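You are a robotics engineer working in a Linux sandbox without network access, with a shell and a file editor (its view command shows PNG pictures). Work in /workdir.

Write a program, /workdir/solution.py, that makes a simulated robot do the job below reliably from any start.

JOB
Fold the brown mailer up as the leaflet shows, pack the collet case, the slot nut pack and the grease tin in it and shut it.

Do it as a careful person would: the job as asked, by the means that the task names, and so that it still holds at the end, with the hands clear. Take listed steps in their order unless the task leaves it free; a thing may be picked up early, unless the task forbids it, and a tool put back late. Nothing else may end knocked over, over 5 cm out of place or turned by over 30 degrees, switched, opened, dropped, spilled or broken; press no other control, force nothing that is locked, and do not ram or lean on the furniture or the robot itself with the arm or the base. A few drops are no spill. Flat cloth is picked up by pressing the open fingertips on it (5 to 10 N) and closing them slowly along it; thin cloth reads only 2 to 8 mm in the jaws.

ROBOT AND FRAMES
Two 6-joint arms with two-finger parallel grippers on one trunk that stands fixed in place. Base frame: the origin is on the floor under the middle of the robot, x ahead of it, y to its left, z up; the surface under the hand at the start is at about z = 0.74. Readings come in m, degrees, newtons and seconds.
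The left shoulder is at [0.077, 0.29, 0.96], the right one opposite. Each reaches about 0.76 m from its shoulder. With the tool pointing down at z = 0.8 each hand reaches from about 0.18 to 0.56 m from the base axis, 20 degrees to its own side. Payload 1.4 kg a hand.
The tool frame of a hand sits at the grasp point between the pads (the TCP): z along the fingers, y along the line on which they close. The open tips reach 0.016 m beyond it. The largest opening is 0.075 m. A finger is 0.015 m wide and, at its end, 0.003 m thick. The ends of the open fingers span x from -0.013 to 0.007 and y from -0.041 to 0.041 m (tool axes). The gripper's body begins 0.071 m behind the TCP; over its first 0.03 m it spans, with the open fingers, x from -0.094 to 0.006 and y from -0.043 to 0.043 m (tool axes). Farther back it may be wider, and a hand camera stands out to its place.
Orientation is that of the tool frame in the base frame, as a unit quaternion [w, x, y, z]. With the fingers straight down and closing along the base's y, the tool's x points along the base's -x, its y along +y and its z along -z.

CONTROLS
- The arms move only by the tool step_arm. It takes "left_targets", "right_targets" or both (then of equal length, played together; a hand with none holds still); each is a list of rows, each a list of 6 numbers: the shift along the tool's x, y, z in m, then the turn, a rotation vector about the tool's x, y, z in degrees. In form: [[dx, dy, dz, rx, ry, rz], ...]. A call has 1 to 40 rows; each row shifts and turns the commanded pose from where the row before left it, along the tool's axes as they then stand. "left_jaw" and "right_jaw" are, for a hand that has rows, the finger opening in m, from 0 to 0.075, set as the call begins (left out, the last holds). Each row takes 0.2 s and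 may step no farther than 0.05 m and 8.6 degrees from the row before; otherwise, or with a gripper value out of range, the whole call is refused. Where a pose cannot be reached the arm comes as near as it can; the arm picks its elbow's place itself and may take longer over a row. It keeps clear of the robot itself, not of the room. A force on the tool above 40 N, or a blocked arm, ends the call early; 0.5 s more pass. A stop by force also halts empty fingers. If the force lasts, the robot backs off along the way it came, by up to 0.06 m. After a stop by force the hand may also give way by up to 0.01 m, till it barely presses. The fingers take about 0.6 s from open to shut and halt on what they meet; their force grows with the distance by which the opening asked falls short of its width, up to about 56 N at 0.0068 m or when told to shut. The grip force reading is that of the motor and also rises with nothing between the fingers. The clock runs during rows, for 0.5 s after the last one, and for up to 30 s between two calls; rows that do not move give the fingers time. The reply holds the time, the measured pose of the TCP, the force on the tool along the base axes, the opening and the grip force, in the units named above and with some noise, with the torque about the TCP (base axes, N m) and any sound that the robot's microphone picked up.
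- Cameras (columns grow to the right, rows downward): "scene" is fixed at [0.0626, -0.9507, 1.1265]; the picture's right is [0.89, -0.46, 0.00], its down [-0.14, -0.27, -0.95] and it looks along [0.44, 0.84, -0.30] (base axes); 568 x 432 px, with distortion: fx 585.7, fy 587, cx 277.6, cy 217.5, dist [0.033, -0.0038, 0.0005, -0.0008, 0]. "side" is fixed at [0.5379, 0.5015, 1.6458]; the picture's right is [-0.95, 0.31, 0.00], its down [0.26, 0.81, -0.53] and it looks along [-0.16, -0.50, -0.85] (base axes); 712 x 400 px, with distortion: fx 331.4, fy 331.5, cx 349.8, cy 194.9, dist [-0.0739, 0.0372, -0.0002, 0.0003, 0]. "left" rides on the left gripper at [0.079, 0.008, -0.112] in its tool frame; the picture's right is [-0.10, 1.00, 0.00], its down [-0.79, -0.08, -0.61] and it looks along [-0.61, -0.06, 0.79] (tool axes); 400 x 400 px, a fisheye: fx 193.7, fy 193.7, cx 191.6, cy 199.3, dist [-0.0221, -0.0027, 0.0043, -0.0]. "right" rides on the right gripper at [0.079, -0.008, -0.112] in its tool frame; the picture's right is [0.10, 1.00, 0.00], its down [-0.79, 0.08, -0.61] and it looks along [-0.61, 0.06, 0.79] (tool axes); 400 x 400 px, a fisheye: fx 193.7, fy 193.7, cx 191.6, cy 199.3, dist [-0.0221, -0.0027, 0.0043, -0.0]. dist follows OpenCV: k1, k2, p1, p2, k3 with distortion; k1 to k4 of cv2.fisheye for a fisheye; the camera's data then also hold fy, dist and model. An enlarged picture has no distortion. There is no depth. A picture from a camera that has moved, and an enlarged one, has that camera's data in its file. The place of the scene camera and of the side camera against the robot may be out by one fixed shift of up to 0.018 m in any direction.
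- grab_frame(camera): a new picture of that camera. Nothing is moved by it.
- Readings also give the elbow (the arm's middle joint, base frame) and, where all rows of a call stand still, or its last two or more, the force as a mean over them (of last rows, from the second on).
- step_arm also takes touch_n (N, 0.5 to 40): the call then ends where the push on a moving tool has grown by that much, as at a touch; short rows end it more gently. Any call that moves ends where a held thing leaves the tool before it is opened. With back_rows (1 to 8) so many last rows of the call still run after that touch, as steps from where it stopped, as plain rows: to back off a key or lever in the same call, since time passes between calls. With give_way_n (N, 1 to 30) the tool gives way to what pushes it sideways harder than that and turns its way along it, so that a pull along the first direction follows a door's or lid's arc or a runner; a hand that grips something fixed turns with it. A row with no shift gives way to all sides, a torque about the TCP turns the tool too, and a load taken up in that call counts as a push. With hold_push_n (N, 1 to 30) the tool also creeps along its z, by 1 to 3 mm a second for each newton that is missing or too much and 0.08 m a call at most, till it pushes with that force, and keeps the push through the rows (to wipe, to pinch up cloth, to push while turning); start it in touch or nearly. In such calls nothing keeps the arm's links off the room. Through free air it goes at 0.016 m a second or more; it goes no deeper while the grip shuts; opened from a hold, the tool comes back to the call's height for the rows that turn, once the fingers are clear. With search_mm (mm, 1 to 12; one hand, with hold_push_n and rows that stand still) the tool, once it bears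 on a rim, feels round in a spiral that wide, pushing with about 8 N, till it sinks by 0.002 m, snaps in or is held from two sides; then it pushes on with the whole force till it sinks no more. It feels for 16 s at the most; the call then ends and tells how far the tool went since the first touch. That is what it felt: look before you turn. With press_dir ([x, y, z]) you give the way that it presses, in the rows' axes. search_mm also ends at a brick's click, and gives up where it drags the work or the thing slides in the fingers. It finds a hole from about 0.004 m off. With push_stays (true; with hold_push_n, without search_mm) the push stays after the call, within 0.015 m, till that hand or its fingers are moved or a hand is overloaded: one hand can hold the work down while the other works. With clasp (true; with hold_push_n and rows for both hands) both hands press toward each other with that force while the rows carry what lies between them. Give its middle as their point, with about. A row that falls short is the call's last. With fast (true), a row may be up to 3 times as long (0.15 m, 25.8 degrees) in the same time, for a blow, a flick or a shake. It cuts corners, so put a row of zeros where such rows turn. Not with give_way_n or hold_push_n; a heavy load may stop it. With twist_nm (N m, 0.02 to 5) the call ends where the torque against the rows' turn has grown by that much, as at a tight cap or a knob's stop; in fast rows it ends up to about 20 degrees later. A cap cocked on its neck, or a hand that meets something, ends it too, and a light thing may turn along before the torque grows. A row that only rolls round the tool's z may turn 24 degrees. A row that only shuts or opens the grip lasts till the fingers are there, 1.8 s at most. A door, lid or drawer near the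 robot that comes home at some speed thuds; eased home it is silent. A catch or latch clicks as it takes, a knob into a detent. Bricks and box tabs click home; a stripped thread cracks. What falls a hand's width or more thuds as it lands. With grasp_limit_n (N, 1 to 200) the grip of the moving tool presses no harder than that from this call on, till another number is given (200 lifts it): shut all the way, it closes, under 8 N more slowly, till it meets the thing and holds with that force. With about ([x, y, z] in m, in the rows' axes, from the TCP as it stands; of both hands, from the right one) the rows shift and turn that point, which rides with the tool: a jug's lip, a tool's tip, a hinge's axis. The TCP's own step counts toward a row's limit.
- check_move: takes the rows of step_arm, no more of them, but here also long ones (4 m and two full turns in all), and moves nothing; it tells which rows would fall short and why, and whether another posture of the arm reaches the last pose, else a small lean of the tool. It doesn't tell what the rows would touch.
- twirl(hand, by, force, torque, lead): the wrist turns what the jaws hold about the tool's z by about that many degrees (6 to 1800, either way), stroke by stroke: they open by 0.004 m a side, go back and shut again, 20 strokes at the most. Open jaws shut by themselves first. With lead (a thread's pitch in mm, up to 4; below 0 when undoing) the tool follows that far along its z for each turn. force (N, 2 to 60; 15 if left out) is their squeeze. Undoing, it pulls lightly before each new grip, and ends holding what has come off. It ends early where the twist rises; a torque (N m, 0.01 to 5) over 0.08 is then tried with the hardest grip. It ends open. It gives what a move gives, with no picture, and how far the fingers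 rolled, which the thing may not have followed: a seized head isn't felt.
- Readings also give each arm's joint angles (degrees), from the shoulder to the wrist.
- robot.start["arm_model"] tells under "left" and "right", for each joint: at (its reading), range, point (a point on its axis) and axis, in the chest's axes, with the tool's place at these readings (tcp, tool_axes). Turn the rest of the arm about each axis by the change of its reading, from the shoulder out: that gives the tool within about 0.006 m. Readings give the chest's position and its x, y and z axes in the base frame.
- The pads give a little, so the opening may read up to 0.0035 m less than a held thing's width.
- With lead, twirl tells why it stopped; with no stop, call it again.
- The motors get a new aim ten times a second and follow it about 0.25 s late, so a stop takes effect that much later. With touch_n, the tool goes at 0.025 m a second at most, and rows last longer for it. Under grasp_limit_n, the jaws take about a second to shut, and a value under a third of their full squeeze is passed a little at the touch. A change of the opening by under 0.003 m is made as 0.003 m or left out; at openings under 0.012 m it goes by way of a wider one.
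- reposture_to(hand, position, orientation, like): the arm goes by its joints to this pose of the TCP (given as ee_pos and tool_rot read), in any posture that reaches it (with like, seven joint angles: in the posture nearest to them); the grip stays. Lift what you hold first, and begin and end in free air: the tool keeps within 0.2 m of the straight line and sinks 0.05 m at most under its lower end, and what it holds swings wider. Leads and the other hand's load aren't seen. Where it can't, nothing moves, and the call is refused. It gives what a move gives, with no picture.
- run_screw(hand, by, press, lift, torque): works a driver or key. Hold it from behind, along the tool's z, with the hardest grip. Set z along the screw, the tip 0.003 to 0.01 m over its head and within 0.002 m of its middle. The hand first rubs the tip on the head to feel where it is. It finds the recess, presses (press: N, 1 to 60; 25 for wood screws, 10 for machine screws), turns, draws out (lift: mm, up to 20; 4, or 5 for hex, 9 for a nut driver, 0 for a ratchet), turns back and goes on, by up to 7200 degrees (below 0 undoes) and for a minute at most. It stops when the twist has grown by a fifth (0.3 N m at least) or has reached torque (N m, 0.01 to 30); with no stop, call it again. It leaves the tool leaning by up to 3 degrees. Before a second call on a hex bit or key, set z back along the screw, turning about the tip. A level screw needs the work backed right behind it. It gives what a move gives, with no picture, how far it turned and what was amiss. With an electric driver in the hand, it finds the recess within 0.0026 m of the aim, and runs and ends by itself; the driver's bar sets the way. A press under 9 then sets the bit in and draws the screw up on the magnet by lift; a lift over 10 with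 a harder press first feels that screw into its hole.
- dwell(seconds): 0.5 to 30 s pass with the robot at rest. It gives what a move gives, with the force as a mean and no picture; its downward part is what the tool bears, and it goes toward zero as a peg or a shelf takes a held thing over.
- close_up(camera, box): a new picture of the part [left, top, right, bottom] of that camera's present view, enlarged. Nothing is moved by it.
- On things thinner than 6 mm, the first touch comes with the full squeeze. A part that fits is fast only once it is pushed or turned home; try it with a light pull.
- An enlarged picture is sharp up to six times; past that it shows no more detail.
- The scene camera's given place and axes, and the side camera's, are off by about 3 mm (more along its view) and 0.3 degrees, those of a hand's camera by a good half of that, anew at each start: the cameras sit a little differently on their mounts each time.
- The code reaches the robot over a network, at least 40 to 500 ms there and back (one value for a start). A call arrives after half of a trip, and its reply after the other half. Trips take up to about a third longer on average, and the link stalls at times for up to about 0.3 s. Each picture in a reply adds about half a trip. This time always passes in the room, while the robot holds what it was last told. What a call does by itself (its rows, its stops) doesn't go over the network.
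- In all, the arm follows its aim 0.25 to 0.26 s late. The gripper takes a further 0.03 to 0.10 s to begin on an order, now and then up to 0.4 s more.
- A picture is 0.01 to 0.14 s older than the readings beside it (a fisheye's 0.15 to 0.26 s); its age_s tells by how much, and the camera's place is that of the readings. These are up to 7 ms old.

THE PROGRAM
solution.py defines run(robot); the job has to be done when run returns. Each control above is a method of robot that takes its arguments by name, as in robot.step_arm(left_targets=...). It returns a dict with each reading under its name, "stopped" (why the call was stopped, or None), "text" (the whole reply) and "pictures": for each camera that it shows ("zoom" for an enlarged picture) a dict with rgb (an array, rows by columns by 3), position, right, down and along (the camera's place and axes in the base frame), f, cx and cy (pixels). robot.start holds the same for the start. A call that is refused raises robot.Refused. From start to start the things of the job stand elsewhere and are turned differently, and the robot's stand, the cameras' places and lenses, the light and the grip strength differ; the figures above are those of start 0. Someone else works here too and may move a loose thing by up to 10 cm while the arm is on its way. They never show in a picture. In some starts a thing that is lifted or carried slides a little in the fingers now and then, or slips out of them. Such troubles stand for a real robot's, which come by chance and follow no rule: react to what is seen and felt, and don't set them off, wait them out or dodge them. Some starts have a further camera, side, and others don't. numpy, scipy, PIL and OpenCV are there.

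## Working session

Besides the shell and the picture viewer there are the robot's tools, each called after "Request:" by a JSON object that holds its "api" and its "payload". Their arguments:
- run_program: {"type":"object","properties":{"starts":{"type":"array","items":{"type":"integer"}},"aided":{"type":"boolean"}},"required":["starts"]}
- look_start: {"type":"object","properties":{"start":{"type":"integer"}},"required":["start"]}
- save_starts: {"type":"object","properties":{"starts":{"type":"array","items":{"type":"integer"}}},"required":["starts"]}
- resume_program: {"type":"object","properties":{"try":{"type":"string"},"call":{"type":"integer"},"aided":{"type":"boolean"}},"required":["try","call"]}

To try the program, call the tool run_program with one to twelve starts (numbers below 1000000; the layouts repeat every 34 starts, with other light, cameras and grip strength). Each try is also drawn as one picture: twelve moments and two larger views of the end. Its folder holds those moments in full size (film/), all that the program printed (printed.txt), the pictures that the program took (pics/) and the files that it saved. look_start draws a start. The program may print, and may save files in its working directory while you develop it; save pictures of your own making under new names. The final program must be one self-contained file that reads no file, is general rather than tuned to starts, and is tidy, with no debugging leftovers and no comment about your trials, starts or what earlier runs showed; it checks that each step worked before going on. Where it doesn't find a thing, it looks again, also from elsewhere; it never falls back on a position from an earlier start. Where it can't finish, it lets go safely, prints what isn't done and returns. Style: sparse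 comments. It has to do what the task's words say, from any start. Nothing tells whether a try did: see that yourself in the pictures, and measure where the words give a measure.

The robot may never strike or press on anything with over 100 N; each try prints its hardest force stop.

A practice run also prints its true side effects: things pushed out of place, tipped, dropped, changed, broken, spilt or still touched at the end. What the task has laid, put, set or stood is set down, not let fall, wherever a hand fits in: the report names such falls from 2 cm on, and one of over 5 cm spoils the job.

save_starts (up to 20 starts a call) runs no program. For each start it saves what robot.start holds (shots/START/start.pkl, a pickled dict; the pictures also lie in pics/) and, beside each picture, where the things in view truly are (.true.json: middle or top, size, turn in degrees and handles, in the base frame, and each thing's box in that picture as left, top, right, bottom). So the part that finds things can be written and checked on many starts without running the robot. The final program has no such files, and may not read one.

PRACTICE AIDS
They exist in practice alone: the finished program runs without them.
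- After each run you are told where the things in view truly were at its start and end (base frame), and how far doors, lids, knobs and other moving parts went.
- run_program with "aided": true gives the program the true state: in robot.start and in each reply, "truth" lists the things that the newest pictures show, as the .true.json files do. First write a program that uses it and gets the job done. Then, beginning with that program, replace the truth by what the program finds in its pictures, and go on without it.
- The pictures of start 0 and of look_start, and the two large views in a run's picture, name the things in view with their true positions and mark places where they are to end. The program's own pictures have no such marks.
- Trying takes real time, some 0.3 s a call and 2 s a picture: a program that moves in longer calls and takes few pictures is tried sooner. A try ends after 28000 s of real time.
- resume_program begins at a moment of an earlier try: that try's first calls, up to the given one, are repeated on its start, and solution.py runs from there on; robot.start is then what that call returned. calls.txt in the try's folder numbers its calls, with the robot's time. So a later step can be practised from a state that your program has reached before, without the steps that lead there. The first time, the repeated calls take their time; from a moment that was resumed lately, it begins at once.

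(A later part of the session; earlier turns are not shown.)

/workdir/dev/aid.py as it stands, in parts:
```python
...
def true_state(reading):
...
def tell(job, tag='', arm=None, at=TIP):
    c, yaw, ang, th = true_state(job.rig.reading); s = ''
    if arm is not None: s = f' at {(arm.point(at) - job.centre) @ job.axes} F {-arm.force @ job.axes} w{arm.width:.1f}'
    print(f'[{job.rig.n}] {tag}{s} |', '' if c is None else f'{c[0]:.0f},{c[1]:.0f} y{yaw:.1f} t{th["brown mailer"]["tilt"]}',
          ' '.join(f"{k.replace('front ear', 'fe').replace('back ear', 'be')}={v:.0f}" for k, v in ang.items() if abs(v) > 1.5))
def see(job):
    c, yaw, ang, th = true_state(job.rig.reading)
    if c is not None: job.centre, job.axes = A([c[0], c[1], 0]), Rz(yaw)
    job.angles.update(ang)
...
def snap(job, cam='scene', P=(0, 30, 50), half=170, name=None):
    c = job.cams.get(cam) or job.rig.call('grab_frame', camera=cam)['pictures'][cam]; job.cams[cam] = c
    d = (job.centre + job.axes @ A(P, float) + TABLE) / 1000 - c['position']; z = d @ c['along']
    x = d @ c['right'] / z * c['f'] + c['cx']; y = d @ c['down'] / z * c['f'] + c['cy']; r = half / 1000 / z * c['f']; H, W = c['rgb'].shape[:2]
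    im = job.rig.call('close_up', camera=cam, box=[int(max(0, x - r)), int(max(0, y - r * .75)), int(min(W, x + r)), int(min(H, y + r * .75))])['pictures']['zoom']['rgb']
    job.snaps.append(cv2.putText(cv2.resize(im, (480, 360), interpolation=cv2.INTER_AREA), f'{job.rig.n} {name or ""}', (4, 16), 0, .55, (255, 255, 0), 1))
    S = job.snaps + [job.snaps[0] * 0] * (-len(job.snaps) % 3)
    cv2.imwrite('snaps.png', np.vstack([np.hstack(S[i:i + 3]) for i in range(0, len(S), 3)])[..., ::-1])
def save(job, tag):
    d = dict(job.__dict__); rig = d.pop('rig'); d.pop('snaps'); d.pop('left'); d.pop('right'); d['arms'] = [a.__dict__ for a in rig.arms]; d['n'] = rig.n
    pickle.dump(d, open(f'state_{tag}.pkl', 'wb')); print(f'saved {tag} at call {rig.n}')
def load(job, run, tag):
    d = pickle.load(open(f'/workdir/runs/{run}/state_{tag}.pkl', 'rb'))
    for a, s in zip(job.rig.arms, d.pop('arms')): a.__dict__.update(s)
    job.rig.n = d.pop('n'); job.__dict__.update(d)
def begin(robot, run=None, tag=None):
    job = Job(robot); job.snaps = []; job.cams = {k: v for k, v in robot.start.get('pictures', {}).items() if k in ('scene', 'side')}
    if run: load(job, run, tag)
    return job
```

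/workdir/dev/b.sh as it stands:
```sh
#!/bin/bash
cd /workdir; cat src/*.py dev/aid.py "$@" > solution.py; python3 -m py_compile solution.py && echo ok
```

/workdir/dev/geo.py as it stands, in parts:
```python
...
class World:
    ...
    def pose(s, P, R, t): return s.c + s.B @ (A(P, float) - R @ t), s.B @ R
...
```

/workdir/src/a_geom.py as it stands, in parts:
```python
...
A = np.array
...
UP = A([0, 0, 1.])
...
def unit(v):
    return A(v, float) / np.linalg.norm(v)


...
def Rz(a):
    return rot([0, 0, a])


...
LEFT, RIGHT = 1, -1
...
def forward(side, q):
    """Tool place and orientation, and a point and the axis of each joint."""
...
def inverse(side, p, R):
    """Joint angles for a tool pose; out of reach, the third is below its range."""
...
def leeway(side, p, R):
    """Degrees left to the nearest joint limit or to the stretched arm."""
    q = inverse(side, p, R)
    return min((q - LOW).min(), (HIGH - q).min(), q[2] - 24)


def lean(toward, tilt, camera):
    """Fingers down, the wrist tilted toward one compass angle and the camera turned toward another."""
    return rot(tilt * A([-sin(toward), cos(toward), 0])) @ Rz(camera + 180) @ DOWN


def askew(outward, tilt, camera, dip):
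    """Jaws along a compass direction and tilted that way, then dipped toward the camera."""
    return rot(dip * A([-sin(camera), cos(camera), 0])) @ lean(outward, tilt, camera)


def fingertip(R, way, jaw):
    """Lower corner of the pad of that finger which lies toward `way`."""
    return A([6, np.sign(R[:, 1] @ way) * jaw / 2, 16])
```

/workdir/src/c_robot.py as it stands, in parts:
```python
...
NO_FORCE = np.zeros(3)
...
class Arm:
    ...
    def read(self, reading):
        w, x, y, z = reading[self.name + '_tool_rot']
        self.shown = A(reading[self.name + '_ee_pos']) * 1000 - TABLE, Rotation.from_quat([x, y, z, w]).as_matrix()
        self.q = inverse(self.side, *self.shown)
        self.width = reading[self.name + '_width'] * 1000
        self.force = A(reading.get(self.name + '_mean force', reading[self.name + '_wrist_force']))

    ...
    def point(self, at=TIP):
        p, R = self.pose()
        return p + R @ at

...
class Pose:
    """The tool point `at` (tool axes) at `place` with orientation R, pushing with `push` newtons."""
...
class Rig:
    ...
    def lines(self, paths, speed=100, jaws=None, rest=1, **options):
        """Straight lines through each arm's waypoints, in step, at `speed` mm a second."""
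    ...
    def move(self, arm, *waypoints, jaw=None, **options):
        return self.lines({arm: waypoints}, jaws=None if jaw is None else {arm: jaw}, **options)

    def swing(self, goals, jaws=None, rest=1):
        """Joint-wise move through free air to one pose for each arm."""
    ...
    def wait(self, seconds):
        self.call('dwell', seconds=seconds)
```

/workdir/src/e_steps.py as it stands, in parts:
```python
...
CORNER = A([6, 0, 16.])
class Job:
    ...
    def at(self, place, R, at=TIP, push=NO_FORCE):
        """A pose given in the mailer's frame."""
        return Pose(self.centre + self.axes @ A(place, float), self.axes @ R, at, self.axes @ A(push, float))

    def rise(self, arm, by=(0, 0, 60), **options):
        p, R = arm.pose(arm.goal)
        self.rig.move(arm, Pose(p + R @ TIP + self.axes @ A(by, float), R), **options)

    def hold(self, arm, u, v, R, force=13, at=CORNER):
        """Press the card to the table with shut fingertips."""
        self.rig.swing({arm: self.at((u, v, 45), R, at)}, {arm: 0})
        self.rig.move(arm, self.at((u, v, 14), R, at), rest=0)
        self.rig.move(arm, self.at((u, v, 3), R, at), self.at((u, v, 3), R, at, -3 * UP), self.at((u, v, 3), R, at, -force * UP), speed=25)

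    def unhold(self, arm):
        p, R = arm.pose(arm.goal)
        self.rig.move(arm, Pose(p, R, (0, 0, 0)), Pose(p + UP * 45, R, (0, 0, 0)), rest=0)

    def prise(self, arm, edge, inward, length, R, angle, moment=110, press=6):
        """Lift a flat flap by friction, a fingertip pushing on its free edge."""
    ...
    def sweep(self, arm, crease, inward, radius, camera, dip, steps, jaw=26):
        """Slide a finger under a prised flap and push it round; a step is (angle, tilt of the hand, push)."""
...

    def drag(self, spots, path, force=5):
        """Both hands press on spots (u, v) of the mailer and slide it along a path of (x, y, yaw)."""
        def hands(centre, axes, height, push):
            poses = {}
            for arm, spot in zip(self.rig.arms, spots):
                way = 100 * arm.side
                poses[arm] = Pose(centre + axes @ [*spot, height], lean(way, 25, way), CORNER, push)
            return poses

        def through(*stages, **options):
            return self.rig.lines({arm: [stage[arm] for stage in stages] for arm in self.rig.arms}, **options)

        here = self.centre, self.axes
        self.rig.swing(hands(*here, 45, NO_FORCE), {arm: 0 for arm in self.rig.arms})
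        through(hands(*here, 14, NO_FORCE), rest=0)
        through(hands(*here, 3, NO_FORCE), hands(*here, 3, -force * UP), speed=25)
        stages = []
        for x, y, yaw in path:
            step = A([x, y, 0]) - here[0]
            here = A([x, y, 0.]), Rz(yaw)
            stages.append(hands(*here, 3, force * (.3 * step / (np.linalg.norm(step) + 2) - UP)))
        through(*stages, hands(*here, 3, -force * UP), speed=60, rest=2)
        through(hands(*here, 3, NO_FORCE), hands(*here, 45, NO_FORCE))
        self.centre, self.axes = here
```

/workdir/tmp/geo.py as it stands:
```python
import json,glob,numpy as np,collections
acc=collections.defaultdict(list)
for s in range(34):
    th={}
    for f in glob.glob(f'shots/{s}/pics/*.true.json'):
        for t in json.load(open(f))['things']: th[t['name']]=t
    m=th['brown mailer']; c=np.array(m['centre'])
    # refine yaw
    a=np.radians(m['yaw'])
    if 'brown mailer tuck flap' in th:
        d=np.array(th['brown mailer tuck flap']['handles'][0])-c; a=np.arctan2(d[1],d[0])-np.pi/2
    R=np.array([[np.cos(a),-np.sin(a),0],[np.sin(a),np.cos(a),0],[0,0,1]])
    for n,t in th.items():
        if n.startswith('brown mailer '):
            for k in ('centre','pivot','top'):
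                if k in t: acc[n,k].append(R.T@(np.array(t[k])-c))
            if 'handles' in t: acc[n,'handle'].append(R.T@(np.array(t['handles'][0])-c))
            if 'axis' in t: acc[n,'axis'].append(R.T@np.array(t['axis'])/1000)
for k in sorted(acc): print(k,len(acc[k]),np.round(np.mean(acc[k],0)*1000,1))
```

View /workdir/runs/026_start9/film.png

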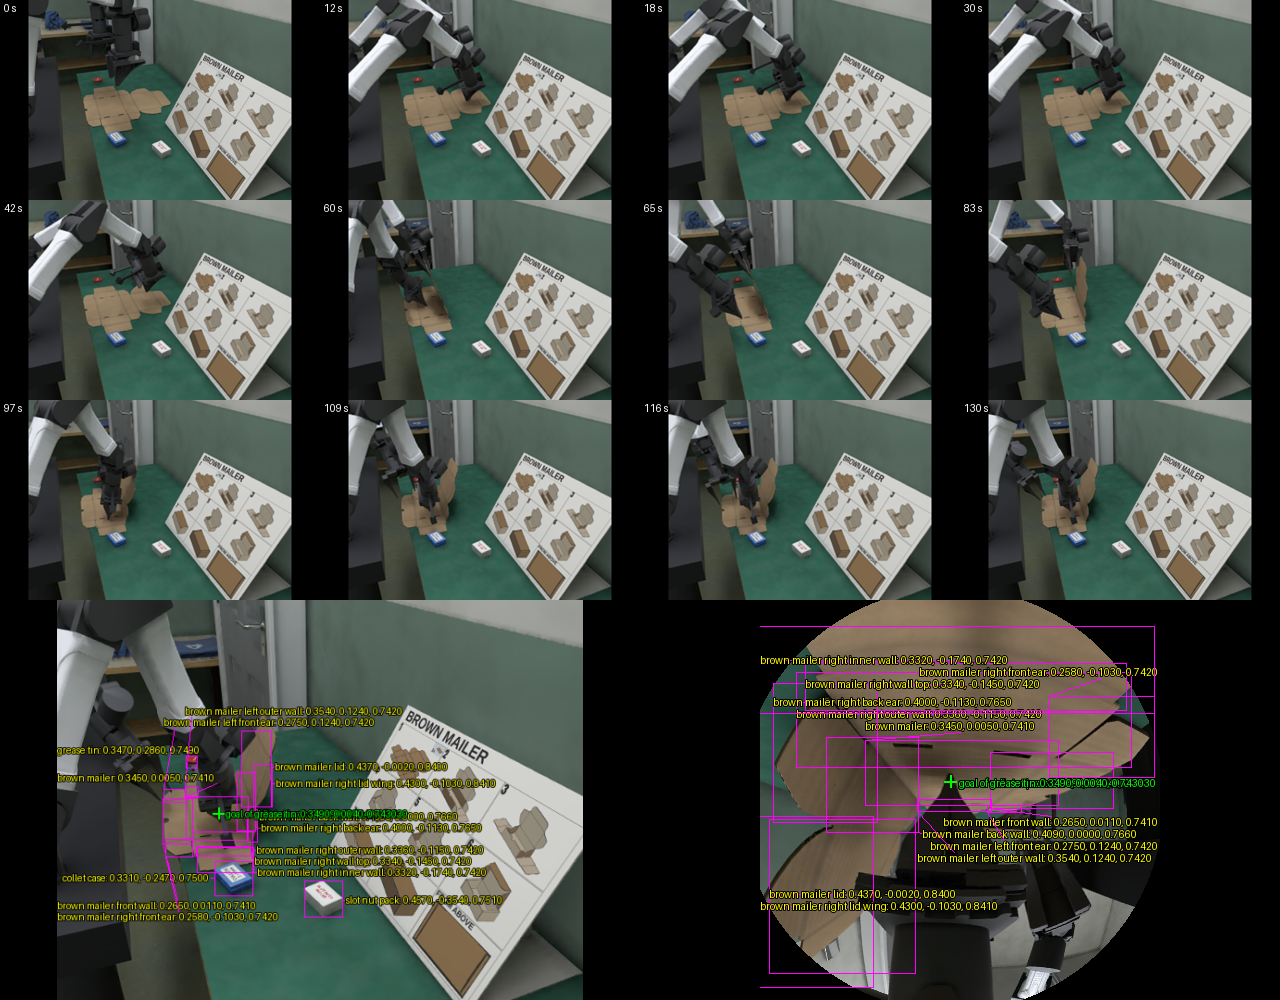

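```bash
cd /workdir; cat > dev/x2.py <<'E'
def run(robot):
    job = begin(robot); rig = job.rig; L, R = rig.arms; see(job)
    for a in rig.arms: a.fix = pickle.load(open('/workdir/tmp/fix9.pkl', 'rb'))[a.name]
    rig.swing({L: job.at((-250, 0, 200), lean(-90, 20, -90))})
    for name, O, jaw, F in (('shut dip25', lean(0, 25, 0), 0, 6), ('shut dip25', lean(0, 25, 0), 0, 14), ('shut flat', lean(0, 0, -90), 0, 8), ('open flat', lean(0, 0, -90), 75, 8),
                            ('open out20', askew(0, 20, -90, 0), 75, 8), ('open out40', askew(0, 40, -90, 0), 75, 8), ('open dip25', lean(-90, 25, -90), 75, 8)):
        see(job); at = fingertip(O, [1, 0, 0], jaw) if 'out' in name else CORNER; c0 = job.centre.copy()
        rig.swing({R: job.at((0, 55, 35), O, at)}, {R: jaw}); rig.move(R, job.at((0, 55, 12), O, at), rest=0)
        rig.move(R, job.at((0, 55, 3), O, at), job.at((0, 55, 3), O, at, -F * UP), speed=25); p0 = R.point(at)
        rig.move(R, job.at((-40, 55, 3), O, at, A([-.4 * F, 0, -F])), speed=30, rest=0)
        c = true_state(rig.reading)[0]; print(name, F, 'finger', R.point(at) - p0, 'blank', (c - c0)[:2], 'F', -R.force, 'z', R.point(at)[2].round(1))
        rig.move(R, job.at((0, 55, 3), O, at, A([.4 * F, 0, -F])), speed=30, rest=0)
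        c = true_state(rig.reading)[0]; print('      back', R.point(at) - p0, 'blank', (c - c0)[:2], 'F', -R.force)
        job.unhold(R)
E
dev/b.sh dev/x2.py
```

```text
ok
```

Request:
{"api": "run_program", "payload": {"starts": [9], "aided": true}}

```text
start 9: the program ran to its end; ended at 97 s after 43 calls; force stops 0; side effects: none; picture: runs/027_start9/film.png
truly, at the start (base frame, m): brown mailer middle [0.358, 0.008, 0.741], turned -91.0 degrees; collet case middle [0.331, -0.247, 0.75], turned 106.0 degrees; brown mailer inside top [0.362, 0.008, 0.743], turned -91.0 degrees; slot nut pack middle [0.457, -0.354, 0.751], turned -76.0 degrees; grease tin middle [0.347, 0.286, 0.749], turned -118.0 degrees; brown mailer right inner wall middle [0.354, -0.171, 0.741], turned to 0.0 degrees (shut 90.0, open 0.0); brown mailer right wall top middle [0.354, -0.142, 0.741], turned to 0.0 degrees (shut 90.0, open 0.0); brown mailer left front ear middle [0.281, 0.123, 0.741], turned to -0.0 degrees (shut 90.0, open 0.0); brown mailer left outer wall middle [0.361, 0.128, 0.741], turned to -0.0 degrees (shut 90.0, open 0.0); brown mailer left wall top middle [0.361, 0.158, 0.741], turned to 0.0 degrees (shut 90.0, open 0.0); brown mailer right outer wall middle [0.355, -0.112, 0.741], turned to -0.0 degrees (shut 90.0, open 0.0); brown mailer left inner wall middle [0.362, 0.187, 0.741], turned to 0.0 degrees (shut 90.0, open 0.0); brown mailer front wall middle [0.278, 0.01, 0.741], turned to 0.0 degrees (shut 90.0, open 0.0); brown mailer right front ear middle [0.276, -0.104, 0.741], turned to -0.0 degrees (shut 90.0, open 0.0); brown mailer right back ear middle [0.434, -0.107, 0.741], turned to 0.0 degrees (shut 90.0, open 0.0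); brown mailer left back ear middle [0.44, 0.12, 0.741], turned to 0.0 degrees (shut 90.0, open 0.0)
truly, at the end (base frame, m): brown mailer middle [0.359, 0.015, 0.742], turned -91.0 degrees; collet case middle [0.331, -0.247, 0.75], turned 106.0 degrees; brown mailer inside top [0.363, 0.015, 0.743], turned -91.0 degrees; slot nut pack middle [0.457, -0.354, 0.751], turned -76.0 degrees; grease tin middle [0.347, 0.286, 0.749], turned -118.0 degrees; brown mailer back wall middle [0.44, 0.014, 0.742], turned to 0.0 degrees (shut 90.0, open 0.0); brown mailer lid middle [0.519, 0.012, 0.742], turned to 0.0 degrees (shut 90.0, open 0.0); brown mailer right back ear middle [0.436, -0.1, 0.742], turned to 0.1 degrees (shut 90.0, open 0.0); brown mailer left back ear middle [0.441, 0.127, 0.742], turned to 0.2 degrees (shut 90.0, open 0.0); brown mailer right outer wall middle [0.356, -0.105, 0.742], turned to 0.0 degrees (shut 90.0, open 0.0); brown mailer front wall middle [0.279, 0.017, 0.742], turned to -0.0 degrees (shut 90.0, open 0.0); brown mailer right lid wing middle [0.517, -0.089, 0.742], turned to 0.2 degrees (shut 90.0, open 0.0); brown mailer left outer wall middle [0.362, 0.135, 0.742], turned to 0.3 degrees (shut 90.0, open 0.0); brown mailer left lid wing middle [0.522, 0.113, 0.742], turned to 0.4 degrees (shut 90.0, open 0.0); brown mailer right wall top middle [0.356, -0.134, 0.742], turned to -0.0 degrees (shut 90.0, open 0.0); brown mailer left wall top middle [0.362, 0.165, 0.742], turned to -0.0 degrees (shut 90.0, open 0.0)
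truly, parts that move: brown mailer right inner wall turns from 90 (shut) to 0 (open) degrees: 0 at the start, 0 to 0 on the way, 0 at the end; brown mailer right wall top turns from 90 (shut) to 0 (open) degrees: 0 at the start, 0 to 0 on the way, -0 at the end; brown mailer left front ear turns from 90 (shut) to 0 (open) degrees: -0 at the start, -0 to -0 on the way, 0 at the end; brown mailer left outer wall turns from 90 (shut) to 0 (open) degrees: -0 at the start, -0 to 0.3 on the way, 0.3 at the end; brown mailer left wall top turns from 90 (shut) to 0 (open) degrees: 0 at the start, 0 to 0 on the way, -0 at the end; brown mailer right outer wall turns from 90 (shut) to 0 (open) degrees: -0 at the start, -0 to 0.1 on the way, 0 at the end; brown mailer left inner wall turns from 90 (shut) to 0 (open) degrees: 0 at the start, 0 to 0 on the way, -0 at the end; brown mailer front wall turns from 90 (shut) to 0 (open) degrees: 0 at the start, 0 to 0 on the way, -0 at the end
shut dip25 6 finger [-1.2 15.   0.2] blank [0. 2.] F [ 1.5  5.4 -3.3] z 0.7
      back [ 2.6  4.3 -0.1] blank [ 0. -3.] F [-1.4 -3.4 -3.3]
shut dip25 14 finger [-1.5  5.9  0.6] blank [0. 0.] F [  2.1  10.6 -16.8] z -0.6
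      back [-0.1 -3.  -0.8] blank [0. 0.] F [ -1.   -6.7 -12.3]
shut flat 8 finger [ 0.4 21.   0.7] blank [0. 5.] F [-1.8  4.1 -5.4] z 0.5
      back [ 2.1  8.  -0.1] blank [0. 3.] F [-1.  -6.5 -5.7]
open flat 8 finger [ 2.4 25.8  2. ] blank [1. 4.] F [ 2.6  6.5 -8.1] z 2.2
      back [ 4.6  4.1 -0.1] blank [1. 3.] F [-2.3 -6.2 -7.4]
open out20 8 finger [-0.8 10.8  0.4] blank [0. 1.] F [-0.8  5.9 -9.6] z 1.3
      back [ 0.4  4.7 -0.5] blank [0. 1.] F [ 1.1 -3.9 -5.4]
open out40 8 finger [ 1.5 18.3  1. ] blank [0. 4.] F [  1.1   7.5 -10.3] z 3.1
      back [ 3.   6.3 -0.2] blank [0. 3.] F [-2.5 -4.7 -4.9]
open dip25 8 finger [-0.8 38.3  0.5] blank [0. 0.] F [ 2.1  5.7 -6.6] z 0.0
      back [ -1.2 -14.2   0.9] blank [0. 0.] F [-1.2 -1.2 -8.4]
```

```bash
cd /workdir
python3 - <<'E'
s=open('src/e_steps.py').read()
s=s[:s.index("    def drag(")]+'''    def drag(self, spots, path):
        """Clasp the card between two fingertips set in notches of its edge, and slide it along a path of (x, y, yaw)."""
        across = unit([*np.subtract(spots[1][0], spots[0][0]), 0])

        def hands(centre, axes, back, height, down=0., squeeze=0., drift=(NO_FORCE, NO_FORCE)):
            poses = {}
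            for arm, (spot, entry), pull in zip(self.rig.arms, spots, drift):
                place = centre + axes @ [*np.subtract(spot, back * unit(entry)), height]
                push = axes @ (arm.side * across + unit([*entry, 0])) * squeeze / 2 + pull - down * UP
                poses[arm] = Pose(place, lean(100 * arm.side, 20, 100 * arm.side), A([3, 0, 16]), push)
            return poses

        def through(*stages, **options):
            return self.rig.lines({arm: [stage[arm] for stage in stages] for arm in self.rig.arms}, **options)

        here = self.centre, self.axes
        self.rig.swing(hands(*here, 18, 45), {arm: 0 for arm in self.rig.arms})
        through(hands(*here, 18, 12), rest=0)
        through(hands(*here, 18, 0), hands(*here, 17, 0, 2.5), hands(*here, 0, 0, 2.5, 3), hands(*here, 0, 0, 2.5, 5), speed=25)
        tell(self, 'clasp', self.left); tell(self, 'clasp', self.right)
        stages = []
        for x, y, yaw in path:
            there = A([x, y, 0.]), Rz(yaw)
            steps = [there[0] - here[0] + (there[1] - here[1]) @ [*spot, 0] for spot, _ in spots]
            here = there
            stages.append(hands(*here, 0, 0, 2.5, 4, [2.5 * step / (np.linalg.norm(step) + 2) for step in steps]))
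        through(*stages, speed=60, rest=2)
        tell(self, 'there', self.left); tell(self, 'there', self.right)
        through(hands(*here, 0, 0, 1), hands(*here, 10, 3), hands(*here, 18, 45), speed=50)
        self.centre, self.axes = here
'''
open('src/e_steps.py','w').write(s)
s=open('dev/x1.py').read()
E
cat > dev/x2.py <<'E'
def run(robot):
    job = begin(robot, '025_start9', 'b'); rig = job.rig; L, R = rig.arms
    job.drag([((-146, -60), (1, 1)), ((146, -60), (-1, 1))], [(346, 5, -93.5), (370, 25, -92), (400, 50, -90)]); tell(job, 'dragged'); see(job)
    job.hold(R, 42, 6, lean(-4, 42, -3), 16); tell(job, 'hold', R, CORNER); see(job)
    save(job, 'b')
    job.prise(L, (-45, -106.6), (0, 1), 53, askew(-90, 15, 180, 38), 33, 230, 8); snap(job, 'side')
    job.rise(L, (0, -10, 20))
    arc = job.sweep(L, (-45, -54), (0, 1), 40, 180, 38, [(20, 35, 4), (45, 35, 5), (70, 25, 5), (95, 10, 5), (120, 0, 6), (140, 0, 8)]); snap(job, 'side')
    rig.wait(8); tell(job, 'waited')
    rig.move(L, arc(120, 0, 2), arc(100, 0, 1), arc(75, 0), speed=40); job.rise(L, (-30, -10, 60)); tell(job, 'done'); snap(job, 'side')
    save(job, 'c')
E
dev/b.sh dev/x2.py
```

```text
ok
```

Request:
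{"api": "resume_program", "payload": {"try": "025_start9", "call": 35, "aided": true}}

```text
start 9: the program ran to its end; ended at 126 s after 18 calls; force stops 0; side effects: mailer is still touched; picture: runs/028_start9/film.png
truly, at the start (base frame, m): brown mailer middle [0.358, 0.008, 0.741], turned -91.0 degrees; collet case middle [0.331, -0.247, 0.75], turned 106.0 degrees; brown mailer inside top [0.362, 0.008, 0.743], turned -91.0 degrees; slot nut pack middle [0.457, -0.354, 0.751], turned -76.0 degrees; grease tin middle [0.347, 0.286, 0.749], turned -118.0 degrees; brown mailer right inner wall middle [0.354, -0.171, 0.741], turned to 0.0 degrees (shut 90.0, open 0.0); brown mailer right wall top middle [0.354, -0.142, 0.741], turned to 0.0 degrees (shut 90.0, open 0.0); brown mailer left front ear middle [0.281, 0.123, 0.741], turned to -0.0 degrees (shut 90.0, open 0.0); brown mailer left outer wall middle [0.361, 0.128, 0.741], turned to -0.0 degrees (shut 90.0, open 0.0); brown mailer left wall top middle [0.361, 0.158, 0.741], turned to 0.0 degrees (shut 90.0, open 0.0); brown mailer right outer wall middle [0.355, -0.112, 0.741], turned to -0.0 degrees (shut 90.0, open 0.0); brown mailer left inner wall middle [0.362, 0.187, 0.741], turned to 0.0 degrees (shut 90.0, open 0.0); brown mailer front wall middle [0.278, 0.01, 0.741], turned to 0.0 degrees (shut 90.0, open 0.0); brown mailer right front ear middle [0.276, -0.104, 0.741], turned to -0.0 degrees (shut 90.0, open 0.0); brown mailer right back ear middle [0.434, -0.107, 0.741], turned to 0.0 degrees (shut 90.0, open 0.0); brown mailer left back ear middle [0.44, 0.12, 0.741], turned to 0.0 degrees (shut 90.0, open 0.0)
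truly, at the end (base frame, m): brown mailer middle [0.347, 0.002, 0.741], turned -94.0 degrees; collet case middle [0.331, -0.247, 0.75], turned 106.0 degrees; brown mailer inside top [0.351, 0.002, 0.743], turned -94.0 degrees; slot nut pack middle [0.457, -0.354, 0.751], turned -76.0 degrees; grease tin middle [0.347, 0.286, 0.749], turned -118.0 degrees; brown mailer right outer wall middle [0.338, -0.117, 0.742], turned to 0.1 degrees (shut 90.0, open 0.0); brown mailer front wall middle [0.267, 0.008, 0.742], turned to 0.4 degrees (shut 90.0, open 0.0); brown mailer back wall middle [0.406, -0.002, 0.768], turned to 77.9 degrees (shut 90.0, open 0.0); brown mailer right back ear middle [0.399, -0.115, 0.766], turned to -1.3 degrees (shut 90.0, open 0.0); brown mailer left front ear middle [0.275, 0.121, 0.742], turned to 0.9 degrees (shut 90.0, open 0.0); brown mailer right wall top middle [0.336, -0.147, 0.742], turned to 0.1 degrees (shut 90.0, open 0.0); brown mailer right front ear middle [0.26, -0.105, 0.742], turned to 0.2 degrees (shut 90.0, open 0.0); brown mailer lid middle [0.422, -0.003, 0.845], turned to 0.8 degrees (shut 90.0, open 0.0); brown mailer right lid wing middle [0.415, -0.104, 0.846], turned to 0.1 degrees (shut 90.0, open 0.0); brown mailer right inner wall middle [0.335, -0.176, 0.742], turned to 0.0 degrees (shut 90.0, open 0.0); brown mailer left outer wall middle [0.355, 0.122, 0.742], turned to 0.5 degrees (shut 90.0, open 0.0)
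truly, parts that move: brown mailer right inner wall turns from 90 (shut) to 0 (open) degrees: 0 at the start, 0 to 0 on the way, 0 at the end; brown mailer right wall top turns from 90 (shut) to 0 (open) degrees: 0 at the start, 0 to 0.1 on the way, 0.1 at the end; brown mailer left front ear turns from 90 (shut) to 0 (open) degrees: -0 at the start, -0 to 1 on the way, 0.9 at the end; brown mailer left outer wall turns from 90 (shut) to 0 (open) degrees: -0 at the start, -0 to 0.5 on the way, 0.5 at the end; brown mailer left wall top turns from 90 (shut) to 0 (open) degrees: 0 at the start, 0 to 0 on the way, -0 at the end; brown mailer right outer wall turns from 90 (shut) to 0 (open) degrees: -0 at the start, -0 to 0.2 on the way, 0.1 at the end; brown mailer left inner wall turns from 90 (shut) to 0 (open) degrees: 0 at the start, 0 to 0 on the way, 0 at the end; brown mailer front wall turns from 90 (shut) to 0 (open) degrees: 0 at the start, 0 to 0.4 on the way, 0.4 at the end
[38] clasp at [-129.6  -45.7    7.7] F [-0.1 -0.1  0.2] w0.0 | 344,3 y-92.4 t0 back=79
[38] clasp at [125.1 -43.5   8.3] F [-0.   0.4 -1.2] w0.0 | 344,3 y-92.4 t0 back=79
[39] there at [-183.4   15.     8. ] F [-0.2  1.3 -0.5] w0.0 | 344,3 y-92.4 t0 back=79
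[39] there at [60.6 37.5 14.8] F [-0.6  1.  -0.5] w0.0 | 344,3 y-92.4 t0 back=79
[40] dragged | 344,3 y-92.2 t0 back=78
[43] hold at [47.2  3.1 -1.8] F [ -0.   1. -17.] w0.0 | 344,3 y-92.2 t0 back=79
saved b at call 43
[46] in at [ -56.  -103.2   -6.2] F [ 1.6  7.7 -1.1] w75.0 | 344,3 y-92.4 t0 back=79
[47] up 106 at [-15.3 -38.4  51.7] F [-0.5 -0.7  0.1] w75.0 | 347,2 y-93.9 t0 back=78 wingL=3
[48] off at [-45.1 -45.9  68.1] F [-0.4 -0.9  0.9] w75.0 | 347,2 y-93.9 t0 back=78 wingL=3
  [51] text: left hand short: row 5 (row 5: the arm would meet the robot's body; short by 0.007 m and 1.0 degrees)
  [52] text: left hand short: row 1 (row 1: the arm would meet the robot's body; short by 0.01 m and 2.0 degrees)
  [53] text: left hand short: row 1 (row 1: the arm would meet the robot's body; short by 0.032 m and 5.0 degrees)
```

```bash
cd /workdir; python3 - <<'E'
s=open('src/e_steps.py').read()
s=s.replace("""        through(hands(*here, 18, 0), hands(*here, 17, 0, 2.5), hands(*here, 0, 0, 2.5, 3), hands(*here, 0, 0, 2.5, 5), speed=25)
""","""        through(hands(*here, 18, 0), hands(*here, 18, 0, 4), speed=25)
        tell(self, 'down', self.left, CORNER); tell(self, 'down', self.right, CORNER)
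        through(hands(*here, 15, 0, 4, 2), hands(*here, 0, 0, 4, 2.5), speed=25)
        tell(self, 'in', self.left, CORNER); tell(self, 'in', self.right, CORNER)
        through(hands(*here, 0, 0, 4, 5), speed=25)
""").replace("hands(*here, 0, 0, 2.5, 4, [2.5 *","hands(*here, 0, 0, 4, 3, [3 *").replace("'clasp', self.left)","'clasp', self.left, CORNER)").replace("'clasp', self.right)","'clasp', self.right, CORNER)").replace("'there', self.left)","'there', self.left, CORNER)").replace("'there', self.right)","'there', self.right, CORNER)").replace("A([3, 0, 16]), push","CORNER, push")
open('src/e_steps.py','w').write(s)
s=open('dev/x2.py').read().replace("tell(job, 'dragged'); see(job)\n","tell(job, 'dragged'); see(job)\n    if job.centre[0] < 385: return\n")
open('dev/x2.py','w').write(s)
E
dev/b.sh dev/x2.py
```

```text
ok
```

Request:
{"api": "resume_program", "payload": {"try": "025_start9", "call": 35, "aided": true}}

```text
start 9: the program ran to its end; ended at 103 s after 7 calls; force stops 0; side effects: none; picture: runs/029_start9/film.png
truly, at the start (base frame, m): brown mailer middle [0.358, 0.008, 0.741], turned -91.0 degrees; collet case middle [0.331, -0.247, 0.75], turned 106.0 degrees; brown mailer inside top [0.362, 0.008, 0.743], turned -91.0 degrees; slot nut pack middle [0.457, -0.354, 0.751], turned -76.0 degrees; grease tin middle [0.347, 0.286, 0.749], turned -118.0 degrees; brown mailer right inner wall middle [0.354, -0.171, 0.741], turned to 0.0 degrees (shut 90.0, open 0.0); brown mailer right wall top middle [0.354, -0.142, 0.741], turned to 0.0 degrees (shut 90.0, open 0.0); brown mailer left front ear middle [0.281, 0.123, 0.741], turned to -0.0 degrees (shut 90.0, open 0.0); brown mailer left outer wall middle [0.361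, 0.128, 0.741], turned to -0.0 degrees (shut 90.0, open 0.0); brown mailer left wall top middle [0.361, 0.158, 0.741], turned to 0.0 degrees (shut 90.0, open 0.0); brown mailer right outer wall middle [0.355, -0.112, 0.741], turned to -0.0 degrees (shut 90.0, open 0.0); brown mailer left inner wall middle [0.362, 0.187, 0.741], turned to 0.0 degrees (shut 90.0, open 0.0); brown mailer front wall middle [0.278, 0.01, 0.741], turned to 0.0 degrees (shut 90.0, open 0.0); brown mailer right front ear middle [0.276, -0.104, 0.741], turned to -0.0 degrees (shut 90.0, open 0.0); brown mailer right back ear middle [0.434, -0.107, 0.741], turned to 0.0 degrees (shut 90.0, open 0.0); brown mailer left back ear middle [0.44, 0.12, 0.741], turned to 0.0 degrees (shut 90.0, open 0.0)
truly, at the end (base frame, m): brown mailer middle [0.354, 0.011, 0.741], turned -90.0 degrees; collet case middle [0.331, -0.247, 0.75], turned 106.0 degrees; brown mailer inside top [0.358, 0.011, 0.743], turned -90.0 degrees; slot nut pack middle [0.457, -0.354, 0.751], turned -76.0 degrees; grease tin middle [0.347, 0.286, 0.749], turned -118.0 degrees; brown mailer right outer wall middle [0.354, -0.109, 0.742], turned to 0.0 degrees (shut 90.0, open 0.0); brown mailer left inner wall middle [0.356, 0.19, 0.742], turned to 0.0 degrees (shut 90.0, open 0.0); brown mailer right wall top middle [0.353, -0.139, 0.742], turned to 0.2 degrees (shut 90.0, open 0.0); brown mailer right front ear middle [0.275, -0.102, 0.742], turned to 0.0 degrees (shut 90.0, open 0.0); brown mailer left wall top middle [0.355, 0.161, 0.742], turned to -0.0 degrees (shut 90.0, open 0.0); brown mailer right inner wall middle [0.353, -0.168, 0.742], turned to 0.1 degrees (shut 90.0, open 0.0); brown mailer right back ear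 middle [0.414, -0.103, 0.766], turned to -1.3 degrees (shut 90.0, open 0.0); brown mailer left outer wall middle [0.355, 0.131, 0.742], turned to 0.1 degrees (shut 90.0, open 0.0); brown mailer right lid wing middle [0.43, -0.09, 0.846], turned to 0.1 degrees (shut 90.0, open 0.0); brown mailer left front ear middle [0.276, 0.125, 0.742], turned to 0.9 degrees (shut 90.0, open 0.0); brown mailer left back ear middle [0.415, 0.124, 0.766], turned to -1.3 degrees (shut 90.0, open 0.0)
truly, parts that move: brown mailer right inner wall turns from 90 (shut) to 0 (open) degrees: 0 at the start, 0 to 0.1 on the way, 0.1 at the end; brown mailer right wall top turns from 90 (shut) to 0 (open) degrees: 0 at the start, 0 to 0.2 on the way, 0.2 at the end; brown mailer left front ear turns from 90 (shut) to 0 (open) degrees: -0 at the start, -0 to 1 on the way, 0.9 at the end; brown mailer left outer wall turns from 90 (shut) to 0 (open) degrees: -0 at the start, -0 to 0.5 on the way, 0.1 at the end; brown mailer left wall top turns from 90 (shut) to 0 (open) degrees: 0 at the start, -0.1 to 0 on the way, -0 at the end; brown mailer right outer wall turns from 90 (shut) to 0 (open) degrees: -0 at the start, -0 to 0.2 on the way, 0 at the end; brown mailer left inner wall turns from 90 (shut) to 0 (open) degrees: 0 at the start, 0 to 0.1 on the way, 0 at the end; brown mailer front wall turns from 90 (shut) to 0 (open) degrees: 0 at the start, 0 to 0.3 on the way, 0.3 at the end
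[38] down at [-159.6  -75.1   -1.1] F [ 0.2  0.  -5.1] w0.0 | 340,0 y-93.7 t0 back=80
[38] down at [160.1 -74.2  -1. ] F [-0.9  0.7 -9.4] w0.0 | 340,0 y-93.7 t0 back=80
[39] in at [-157.8  -73.8   -0.8] F [ 5.2  3.1 -8.5] w0.0 | 340,0 y-93.7 t0 back=80
[39] in at [155.8 -71.4  -0.6] F [ -4.1   3.6 -10. ] w0.0 | 340,0 y-93.7 t0 back=80
[40] clasp at [-131.9  -48.3    4.3] F [ 1.1  0.2 -0.7] w0.0 | 341,-1 y-94.3 t0 back=80
[40] clasp at [155.  -71.1  -0.5] F [ -6.8   3.1 -11. ] w0.0 | 341,-1 y-94.3 t0 back=80
[41] there at [-192.7    9.9    2.5] F [-0.2  1.3 -0.8] w0.0 | 341,1 y-94.8 t0 back=79 wingL=3
[41] there at [152.5 -68.   -1.1] F [ -9.8   9.6 -14.1] w0.0 | 341,1 y-94.8 t0 back=79 wingL=3
[42] dragged | 354,11 y-90.2 t0 back=77
```

```bash
cd /workdir; cat >> dev/geo.py <<'E'
def compl(side, p, R, at):
    q = inverse(side, p, R); p, R, pts, ax = forward(side, q); J = np.cross(ax, p + R @ at - pts)
    return (J / (A([80, 80, 80, 10, 10, 10.]) * 1000)[:, None]).T @ J
E
cat > tmp/g1.py <<'E'
exec(open('/workdir/dev/geo.py').read())
def show(name,side,P,R,at,d,xcs=(360,450)):
    s=name
    for xc in xcs:
        w=World(xc,40); C=w.B.T@compl(side,*w.pose(P,R,at),at)@w.B; d=unit([*d[:2],0]); e=np.cross(UP,d)
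        s+=f' | Cdd {d@C@d:.1f} Czz {C[2,2]:.1f} rho {d@C[:,2]/C[2,2]:.2f} side {e@C[:,2]/C[2,2]:.2f} lee {leeway(side,*w.pose(P,R,at)):.0f}'
    print(s)
R=askew(180,15,-90,20); show('wing',LEFT,(-126,168,0),R,fingertip(R,[-1,0,0],75),(1,0))
for t in (15,10,5):
  for dip in (38,25):
    R=askew(-90,t,180,dip); show(f'front {t} {dip}',LEFT,(-45,-107,0),R,fingertip(R,[0,-1,0],75),(0,1),(390,450))
for t in (15,8):
  for dip in (20,5,-5):
    R=askew(180,t,-90,dip); show(f'side {t} {dip}',LEFT,(-204,0,0),R,fingertip(R,[-1,0,0],75),(1,0),(390,450))
    show(f'  R',RIGHT,(204,0,0),askew(0,t,-90,dip),fingertip(askew(0,t,-90,dip),[1,0,0],75),(-1,0),(390,450))
show('drag',RIGHT,(146,-60,0),lean(-10,20,-10),CORNER,(-1,1),(340,400))
E
python3 tmp/g1.py
```

```text
wing | Cdd 6.7 Czz 3.8 rho 0.29 side 0.95 lee 61 | Cdd 7.7 Czz 5.2 rho 0.19 side 0.71 lee 10
front 15 38 | Cdd 8.6 Czz 2.6 rho 1.09 side -1.13 lee 25 | Cdd 9.1 Czz 2.9 rho 1.05 side -0.91 lee 38
front 15 25 | Cdd 8.0 Czz 2.0 rho 1.27 side -1.30 lee 33 | Cdd 8.7 Czz 2.4 rho 1.19 side -0.99 lee 46
front 10 38 | Cdd 8.9 Czz 2.3 rho 1.00 side -1.15 lee 29 | Cdd 9.2 Czz 2.7 rho 0.94 side -0.93 lee 43
front 10 25 | Cdd 8.4 Czz 1.8 rho 1.15 side -1.30 lee 38 | Cdd 9.0 Czz 2.2 rho 1.06 side -0.98 lee 51
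front 5 38 | Cdd 9.0 Czz 2.1 rho 0.83 side -1.15 lee 34 | Cdd 9.3 Czz 2.5 rho 0.77 side -0.92 lee 49
front 5 25 | Cdd 8.6 Czz 1.7 rho 0.92 side -1.24 lee 42 | Cdd 9.1 Czz 2.1 rho 0.85 side -0.92 lee 56
side 15 20 | Cdd 5.1 Czz 2.0 rho 0.30 side 1.61 lee 45 | Cdd 5.6 Czz 2.6 rho 0.22 side 1.31 lee 61
  R | Cdd 5.8 Czz 2.2 rho 0.59 side -1.41 lee 50 | Cdd 6.1 Czz 2.9 rho 0.43 side -1.19 lee 66
side 15 5 | Cdd 5.1 Czz 1.6 rho 0.28 side 0.64 lee 62 | Cdd 5.6 Czz 2.3 rho 0.20 side 0.56 lee 52
  R | Cdd 5.6 Czz 1.9 rho 0.47 side -0.64 lee 63 | Cdd 5.9 Czz 2.5 rho 0.34 side -0.56 lee 53
side 15 -5 | Cdd 5.1 Czz 2.0 rho 0.20 side -0.16 lee 46 | Cdd 5.6 Czz 2.6 rho 0.15 side -0.04 lee 35
  R | Cdd 5.4 Czz 2.1 rho 0.30 side 0.05 lee 47 | Cdd 5.8 Czz 2.8 rho 0.23 side -0.02 lee 35
side 8 20 | Cdd 5.3 Czz 1.9 rho 0.19 side 1.60 lee 46 | Cdd 5.8 Czz 2.6 rho 0.12 side 1.30 lee 62
  R | Cdd 6.2 Czz 2.1 rho 0.47 side -1.37 lee 53 | Cdd 6.4 Czz 2.8 rho 0.33 side -1.16 lee 69
side 8 5 | Cdd 5.2 Czz 1.6 rho 0.07 side 0.62 lee 61 | Cdd 5.7 Czz 2.2 rho 0.04 side 0.55 lee 52
  R | Cdd 5.9 Czz 1.8 rho 0.26 side -0.56 lee 59 | Cdd 6.2 Czz 2.5 rho 0.19 side -0.50 lee 49
side 8 -5 | Cdd 5.2 Czz 2.0 rho -0.00 side -0.17 lee 45 | Cdd 5.7 Czz 2.6 rho 0.00 side -0.05 lee 34
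  R | Cdd 5.7 Czz 2.2 rho 0.10 side 0.11 lee 44 | Cdd 6.0 Czz 2.8 rho 0.08 side 0.02 lee 32
drag | Cdd 10.1 Czz 1.4 rho 1.82 side -0.05 lee 38 | Cdd 9.8 Czz 1.8 rho 1.46 side -0.20 lee 51
```

```bash
cd /workdir; python3 - <<'E'
s=open('src/e_steps.py').read()
s=s[:s.index("    def drag(")]+'''    def drag(self, spots, path):
        """Clasp the card between two finger pads at spots (u, v) of its edge, and slide it along a path of (x, y, yaw)."""
        across = unit([*np.subtract(spots[1], spots[0]), 0])
        way = np.degrees(np.arctan2(across[1], across[0]))

        def hands(centre, axes, gap, height, down=0., squeeze=0., drift=(NO_FORCE, NO_FORCE)):
            poses = {}
            for arm, spot, pull in zip(self.rig.arms, spots, drift):
                R, inward = askew(way + 90 + 90 * arm.side, 12, way - 90, 8), arm.side * across
                poses[arm] = Pose(centre + axes @ (A([*spot, height]) - inward * gap), axes @ R, fingertip(R, -inward, 75),
                                  axes @ inward * squeeze + pull - down * UP)
            return poses

        def through(*stages, **options):
            return self.rig.lines({arm: [stage[arm] for stage in stages] for arm in self.rig.arms}, **options)

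        here = self.centre, self.axes
        self.rig.swing(hands(*here, 9, 40), {arm: 75 for arm in self.rig.arms})
        through(hands(*here, 9, 10), rest=0)
        through(hands(*here, 9, 0), hands(*here, 9, 0, 3), speed=25)
        for a in self.rig.arms: tell(self, 'down', a, hands(*here, 0, 0)[a].at)
        through(hands(*here, 0, 0, 3, 2), hands(*here, 0, 0, 2, 6), speed=25)
        for a in self.rig.arms: tell(self, 'clasp', a, hands(*here, 0, 0)[a].at)
        stages = [hands(*here, 0, 4, -.4, 6)]
        for x, y, yaw in path:
            there = A([x, y, 0.]), Rz(yaw)
            steps = [there[0] - here[0] + (there[1] - here[1]) @ [*spot, 0] for spot in spots]
            here = there
            stages.append(hands(*here, 0, 4, -.4, 6, [.7 * step / (np.linalg.norm(step) + 2) for step in steps]))
        through(*stages, speed=60, rest=2)
        self.centre, self.axes = here
        for a in self.rig.arms: tell(self, 'there', a, hands(*here, 0, 0)[a].at)
        through(hands(*here, 0, 2, 0, 1), hands(*here, 10, 4), hands(*here, 14, 45), speed=50)
'''
open('src/e_steps.py','w').write(s)
s=open('dev/x2.py').read().replace("[((-146, -60), (1, 1)), ((146, -60), (-1, 1))]","[(-204.2, 0), (204.2, 0)]")
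open('dev/x2.py','w').write(s)
E
dev/b.sh dev/x2.py
```

```text
ok
```

Request:
{"api": "resume_program", "payload": {"try": "025_start9", "call": 35, "aided": true}}

```text
start 9: the program ran to its end; ended at 160 s after 31 calls; force stops 1, the hardest at 42 N; side effects: mailer is still touched; picture: runs/030_start9/film.png
truly, at the start (base frame, m): brown mailer middle [0.358, 0.008, 0.741], turned -91.0 degrees; collet case middle [0.331, -0.247, 0.75], turned 106.0 degrees; brown mailer inside top [0.362, 0.008, 0.743], turned -91.0 degrees; slot nut pack middle [0.457, -0.354, 0.751], turned -76.0 degrees; grease tin middle [0.347, 0.286, 0.749], turned -118.0 degrees; brown mailer right inner wall middle [0.354, -0.171, 0.741], turned to 0.0 degrees (shut 90.0, open 0.0); brown mailer right wall top middle [0.354, -0.142, 0.741], turned to 0.0 degrees (shut 90.0, open 0.0); brown mailer left front ear middle [0.281, 0.123, 0.741], turned to -0.0 degrees (shut 90.0, open 0.0); brown mailer left outer wall middle [0.361, 0.128, 0.741], turned to -0.0 degrees (shut 90.0, open 0.0); brown mailer left wall top middle [0.361, 0.158, 0.741], turned to 0.0 degrees (shut 90.0, open 0.0); brown mailer right outer wall middle [0.355, -0.112, 0.741], turned to -0.0 degrees (shut 90.0, open 0.0); brown mailer left inner wall middle [0.362, 0.187, 0.741], turned to 0.0 degrees (shut 90.0, open 0.0); brown mailer front wall middle [0.278, 0.01, 0.741], turned to 0.0 degrees (shut 90.0, open 0.0); brown mailer right front ear middle [0.276, -0.104, 0.741], turned to -0.0 degrees (shut 90.0, open 0.0); brown mailer right back ear middle [0.434, -0.107, 0.741], turned to 0.0 degrees (shut 90.0, open 0.0); brown mailer left back ear middle [0.44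, 0.12, 0.741], turned to 0.0 degrees (shut 90.0, open 0.0)
truly, at the end (base frame, m): brown mailer middle [0.407, 0.047, 0.741], turned -90.0 degrees; collet case middle [0.326, -0.248, 0.75], turned 89.0 degrees; brown mailer inside top [0.411, 0.047, 0.743], turned -90.0 degrees; slot nut pack middle [0.457, -0.354, 0.751], turned -76.0 degrees; grease tin middle [0.347, 0.286, 0.749], turned -118.0 degrees; brown mailer right outer wall middle [0.407, -0.073, 0.742], turned to 0.4 degrees (shut 90.0, open 0.0); brown mailer back wall middle [0.467, 0.047, 0.767], turned to 76.6 degrees (shut 90.0, open 0.0); brown mailer right back ear middle [0.468, -0.067, 0.766], turned to -1.2 degrees (shut 90.0, open 0.0); brown mailer front wall middle [0.327, 0.047, 0.742], turned to 0.0 degrees (shut 90.0, open 0.0); brown mailer right wall top middle [0.407, -0.103, 0.742], turned to 0.1 degrees (shut 90.0, open 0.0); brown mailer right front ear middle [0.328, -0.067, 0.742], turned to 0.8 degrees (shut 90.0, open 0.0); brown mailer left front ear middle [0.328, 0.16, 0.742], turned to 0.8 degrees (shut 90.0, open 0.0); brown mailer lid middle [0.485, 0.047, 0.844], turned to 0.2 degrees (shut 90.0, open 0.0); brown mailer right lid wing middle [0.485, -0.054, 0.845], turned to 1.3 degrees (shut 90.0, open 0.0); brown mailer right inner wall middle [0.407, -0.133, 0.742], turned to 0.0 degrees (shut 90.0, open 0.0); brown mailer left outer wall middle [0.407, 0.167, 0.742], turned to 0.2 degrees (shut 90.0, open 0.0)
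truly, parts that move: brown mailer right inner wall turns from 90 (shut) to 0 (open) degrees: 0 at the start, 0 to 0 on the way, 0 at the end; brown mailer right wall top turns from 90 (shut) to 0 (open) degrees: 0 at the start, 0 to 0.1 on the way, 0.1 at the end; brown mailer left front ear turns from 90 (shut) to 0 (open) degrees: -0 at the start, -0 to 1 on the way, 0.8 at the end; brown mailer left outer wall turns from 90 (shut) to 0 (open) degrees: -0 at the start, -0.1 to 0.9 on the way, 0.2 at the end; brown mailer left wall top turns from 90 (shut) to 0 (open) degrees: 0 at the start, 0 to 0 on the way, 0 at the end; brown mailer right outer wall turns from 90 (shut) to 0 (open) degrees: -0 at the start, -0 to 0.8 on the way, 0.4 at the end; brown mailer left inner wall turns from 90 (shut) to 0 (open) degrees: 0 at the start, 0 to 0 on the way, 0 at the end; brown mailer front wall turns from 90 (shut) to 0 (open) degrees: 0 at the start, 0 to 0.3 on the way, 0 at the end
[38] down at [-213.4   -0.4   -0.9] F [-1.4  0.9 -4.2] w74.4 | 340,0 y-93.7 t0 back=80
[38] down at [213.4   0.9  17.7] F [ -0.2   1.9 -23.6] w74.2 | 340,0 y-93.7 t0 back=80
[39] clasp at [-201.7   -2.    -0.3] F [ 8.5  2.  -1.5] w74.2 | 344,-1 y-93.1 t0 back=75 wingR=3
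[39] clasp at [191.4  10.4   8.7] F [-8.7  1.2 -4.7] w73.8 | 344,-1 y-93.1 t0 back=75 wingR=3
[40] there at [-199.6   -3.     3.9] F [6.1 2.1 0.4] w74.2 | 408,48 y-88.0 t1 back=76 wingR=8
[40] there at [192.1  17.2  11.4] F [-6.9  0.5 -0.8] w74.0 | 408,48 y-88.0 t1 back=76 wingR=8
[41] dragged | 403,47 y-87.8 t0 back=77 wingL=7
[44] hold at [45.9 -0.1 -2.6] F [ -1.    0.2 -17.2] w0.0 | 403,47 y-87.8 t0 back=77 wingL=7
saved b at call 44
[47] in at [-49.6 -98.3   0.6] F [-0.2  8.2 -0.1] w75.0 | 407,47 y-89.5 t0 back=77
[48] up 109 at [-22.9 -35.7  52.2] F [-0.4  0.1  0.4] w74.5 | 407,47 y-90.0 t0 back=77 wingL=7
[49] off at [-45.1 -43.3  69.1] F [-0.9  1.4  0.1] w74.5 | 407,47 y-90.0 t0 back=77 wingL=7
[54] low at [ -44.7 -124.1    1.8] F [ 0.1  0.5 -0.1] w25.6 | 407,47 y-90.0 t0 back=77
  [55] stopped: stopped in row 5 (left hand): the force on the tool passed its limit at 42 N (the readings are from after the 
[55] under at [ -45.3 -116.     1.3] F [ 1.4  0.6 -0.3] w25.6 | 407,47 y-90.0 t0 back=77
[56] (20, 35, 4) at [-31.6 -70.4  37.1] F [-0.6  1.   0.5] w25.6 | 407,47 y-90.0 t0 back=77
[57] (45, 35, 5) at [-30.5 -49.8  63. ] F [-0.3  0.9  1.5] w25.6 | 407,47 y-90.0 t0 back=77
[58] (70, 25, 5) at [-36.3 -29.9  69.1] F [-0.4  0.9  1.6] w25.6 | 407,47 y-90.0 t0 back=77 wingL=7
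[59] (95, 10, 5) at [-43.2 -11.4  58.1] F [ 1.   1.5 -1. ] w25.6 | 407,47 y-90.0 t0 back=77 wingL=7
[60] (120, 0, 6) at [-48.6   4.   40.3] F [-0.3  0.4 -0.6] w25.6 | 407,47 y-90.0 t0 back=77 wingL=7
[61] (140, 0, 8) at [-52.9   9.9  23.8] F [0.2 0.6 0.1] w25.6 | 407,47 y-90.0 t0 back=77 wingL=7
[63] waited | 407,47 y-90.0 t0 back=77 wingL=7
[65] done | 407,47 y-90.0 t0 back=77
saved c at call 66
```

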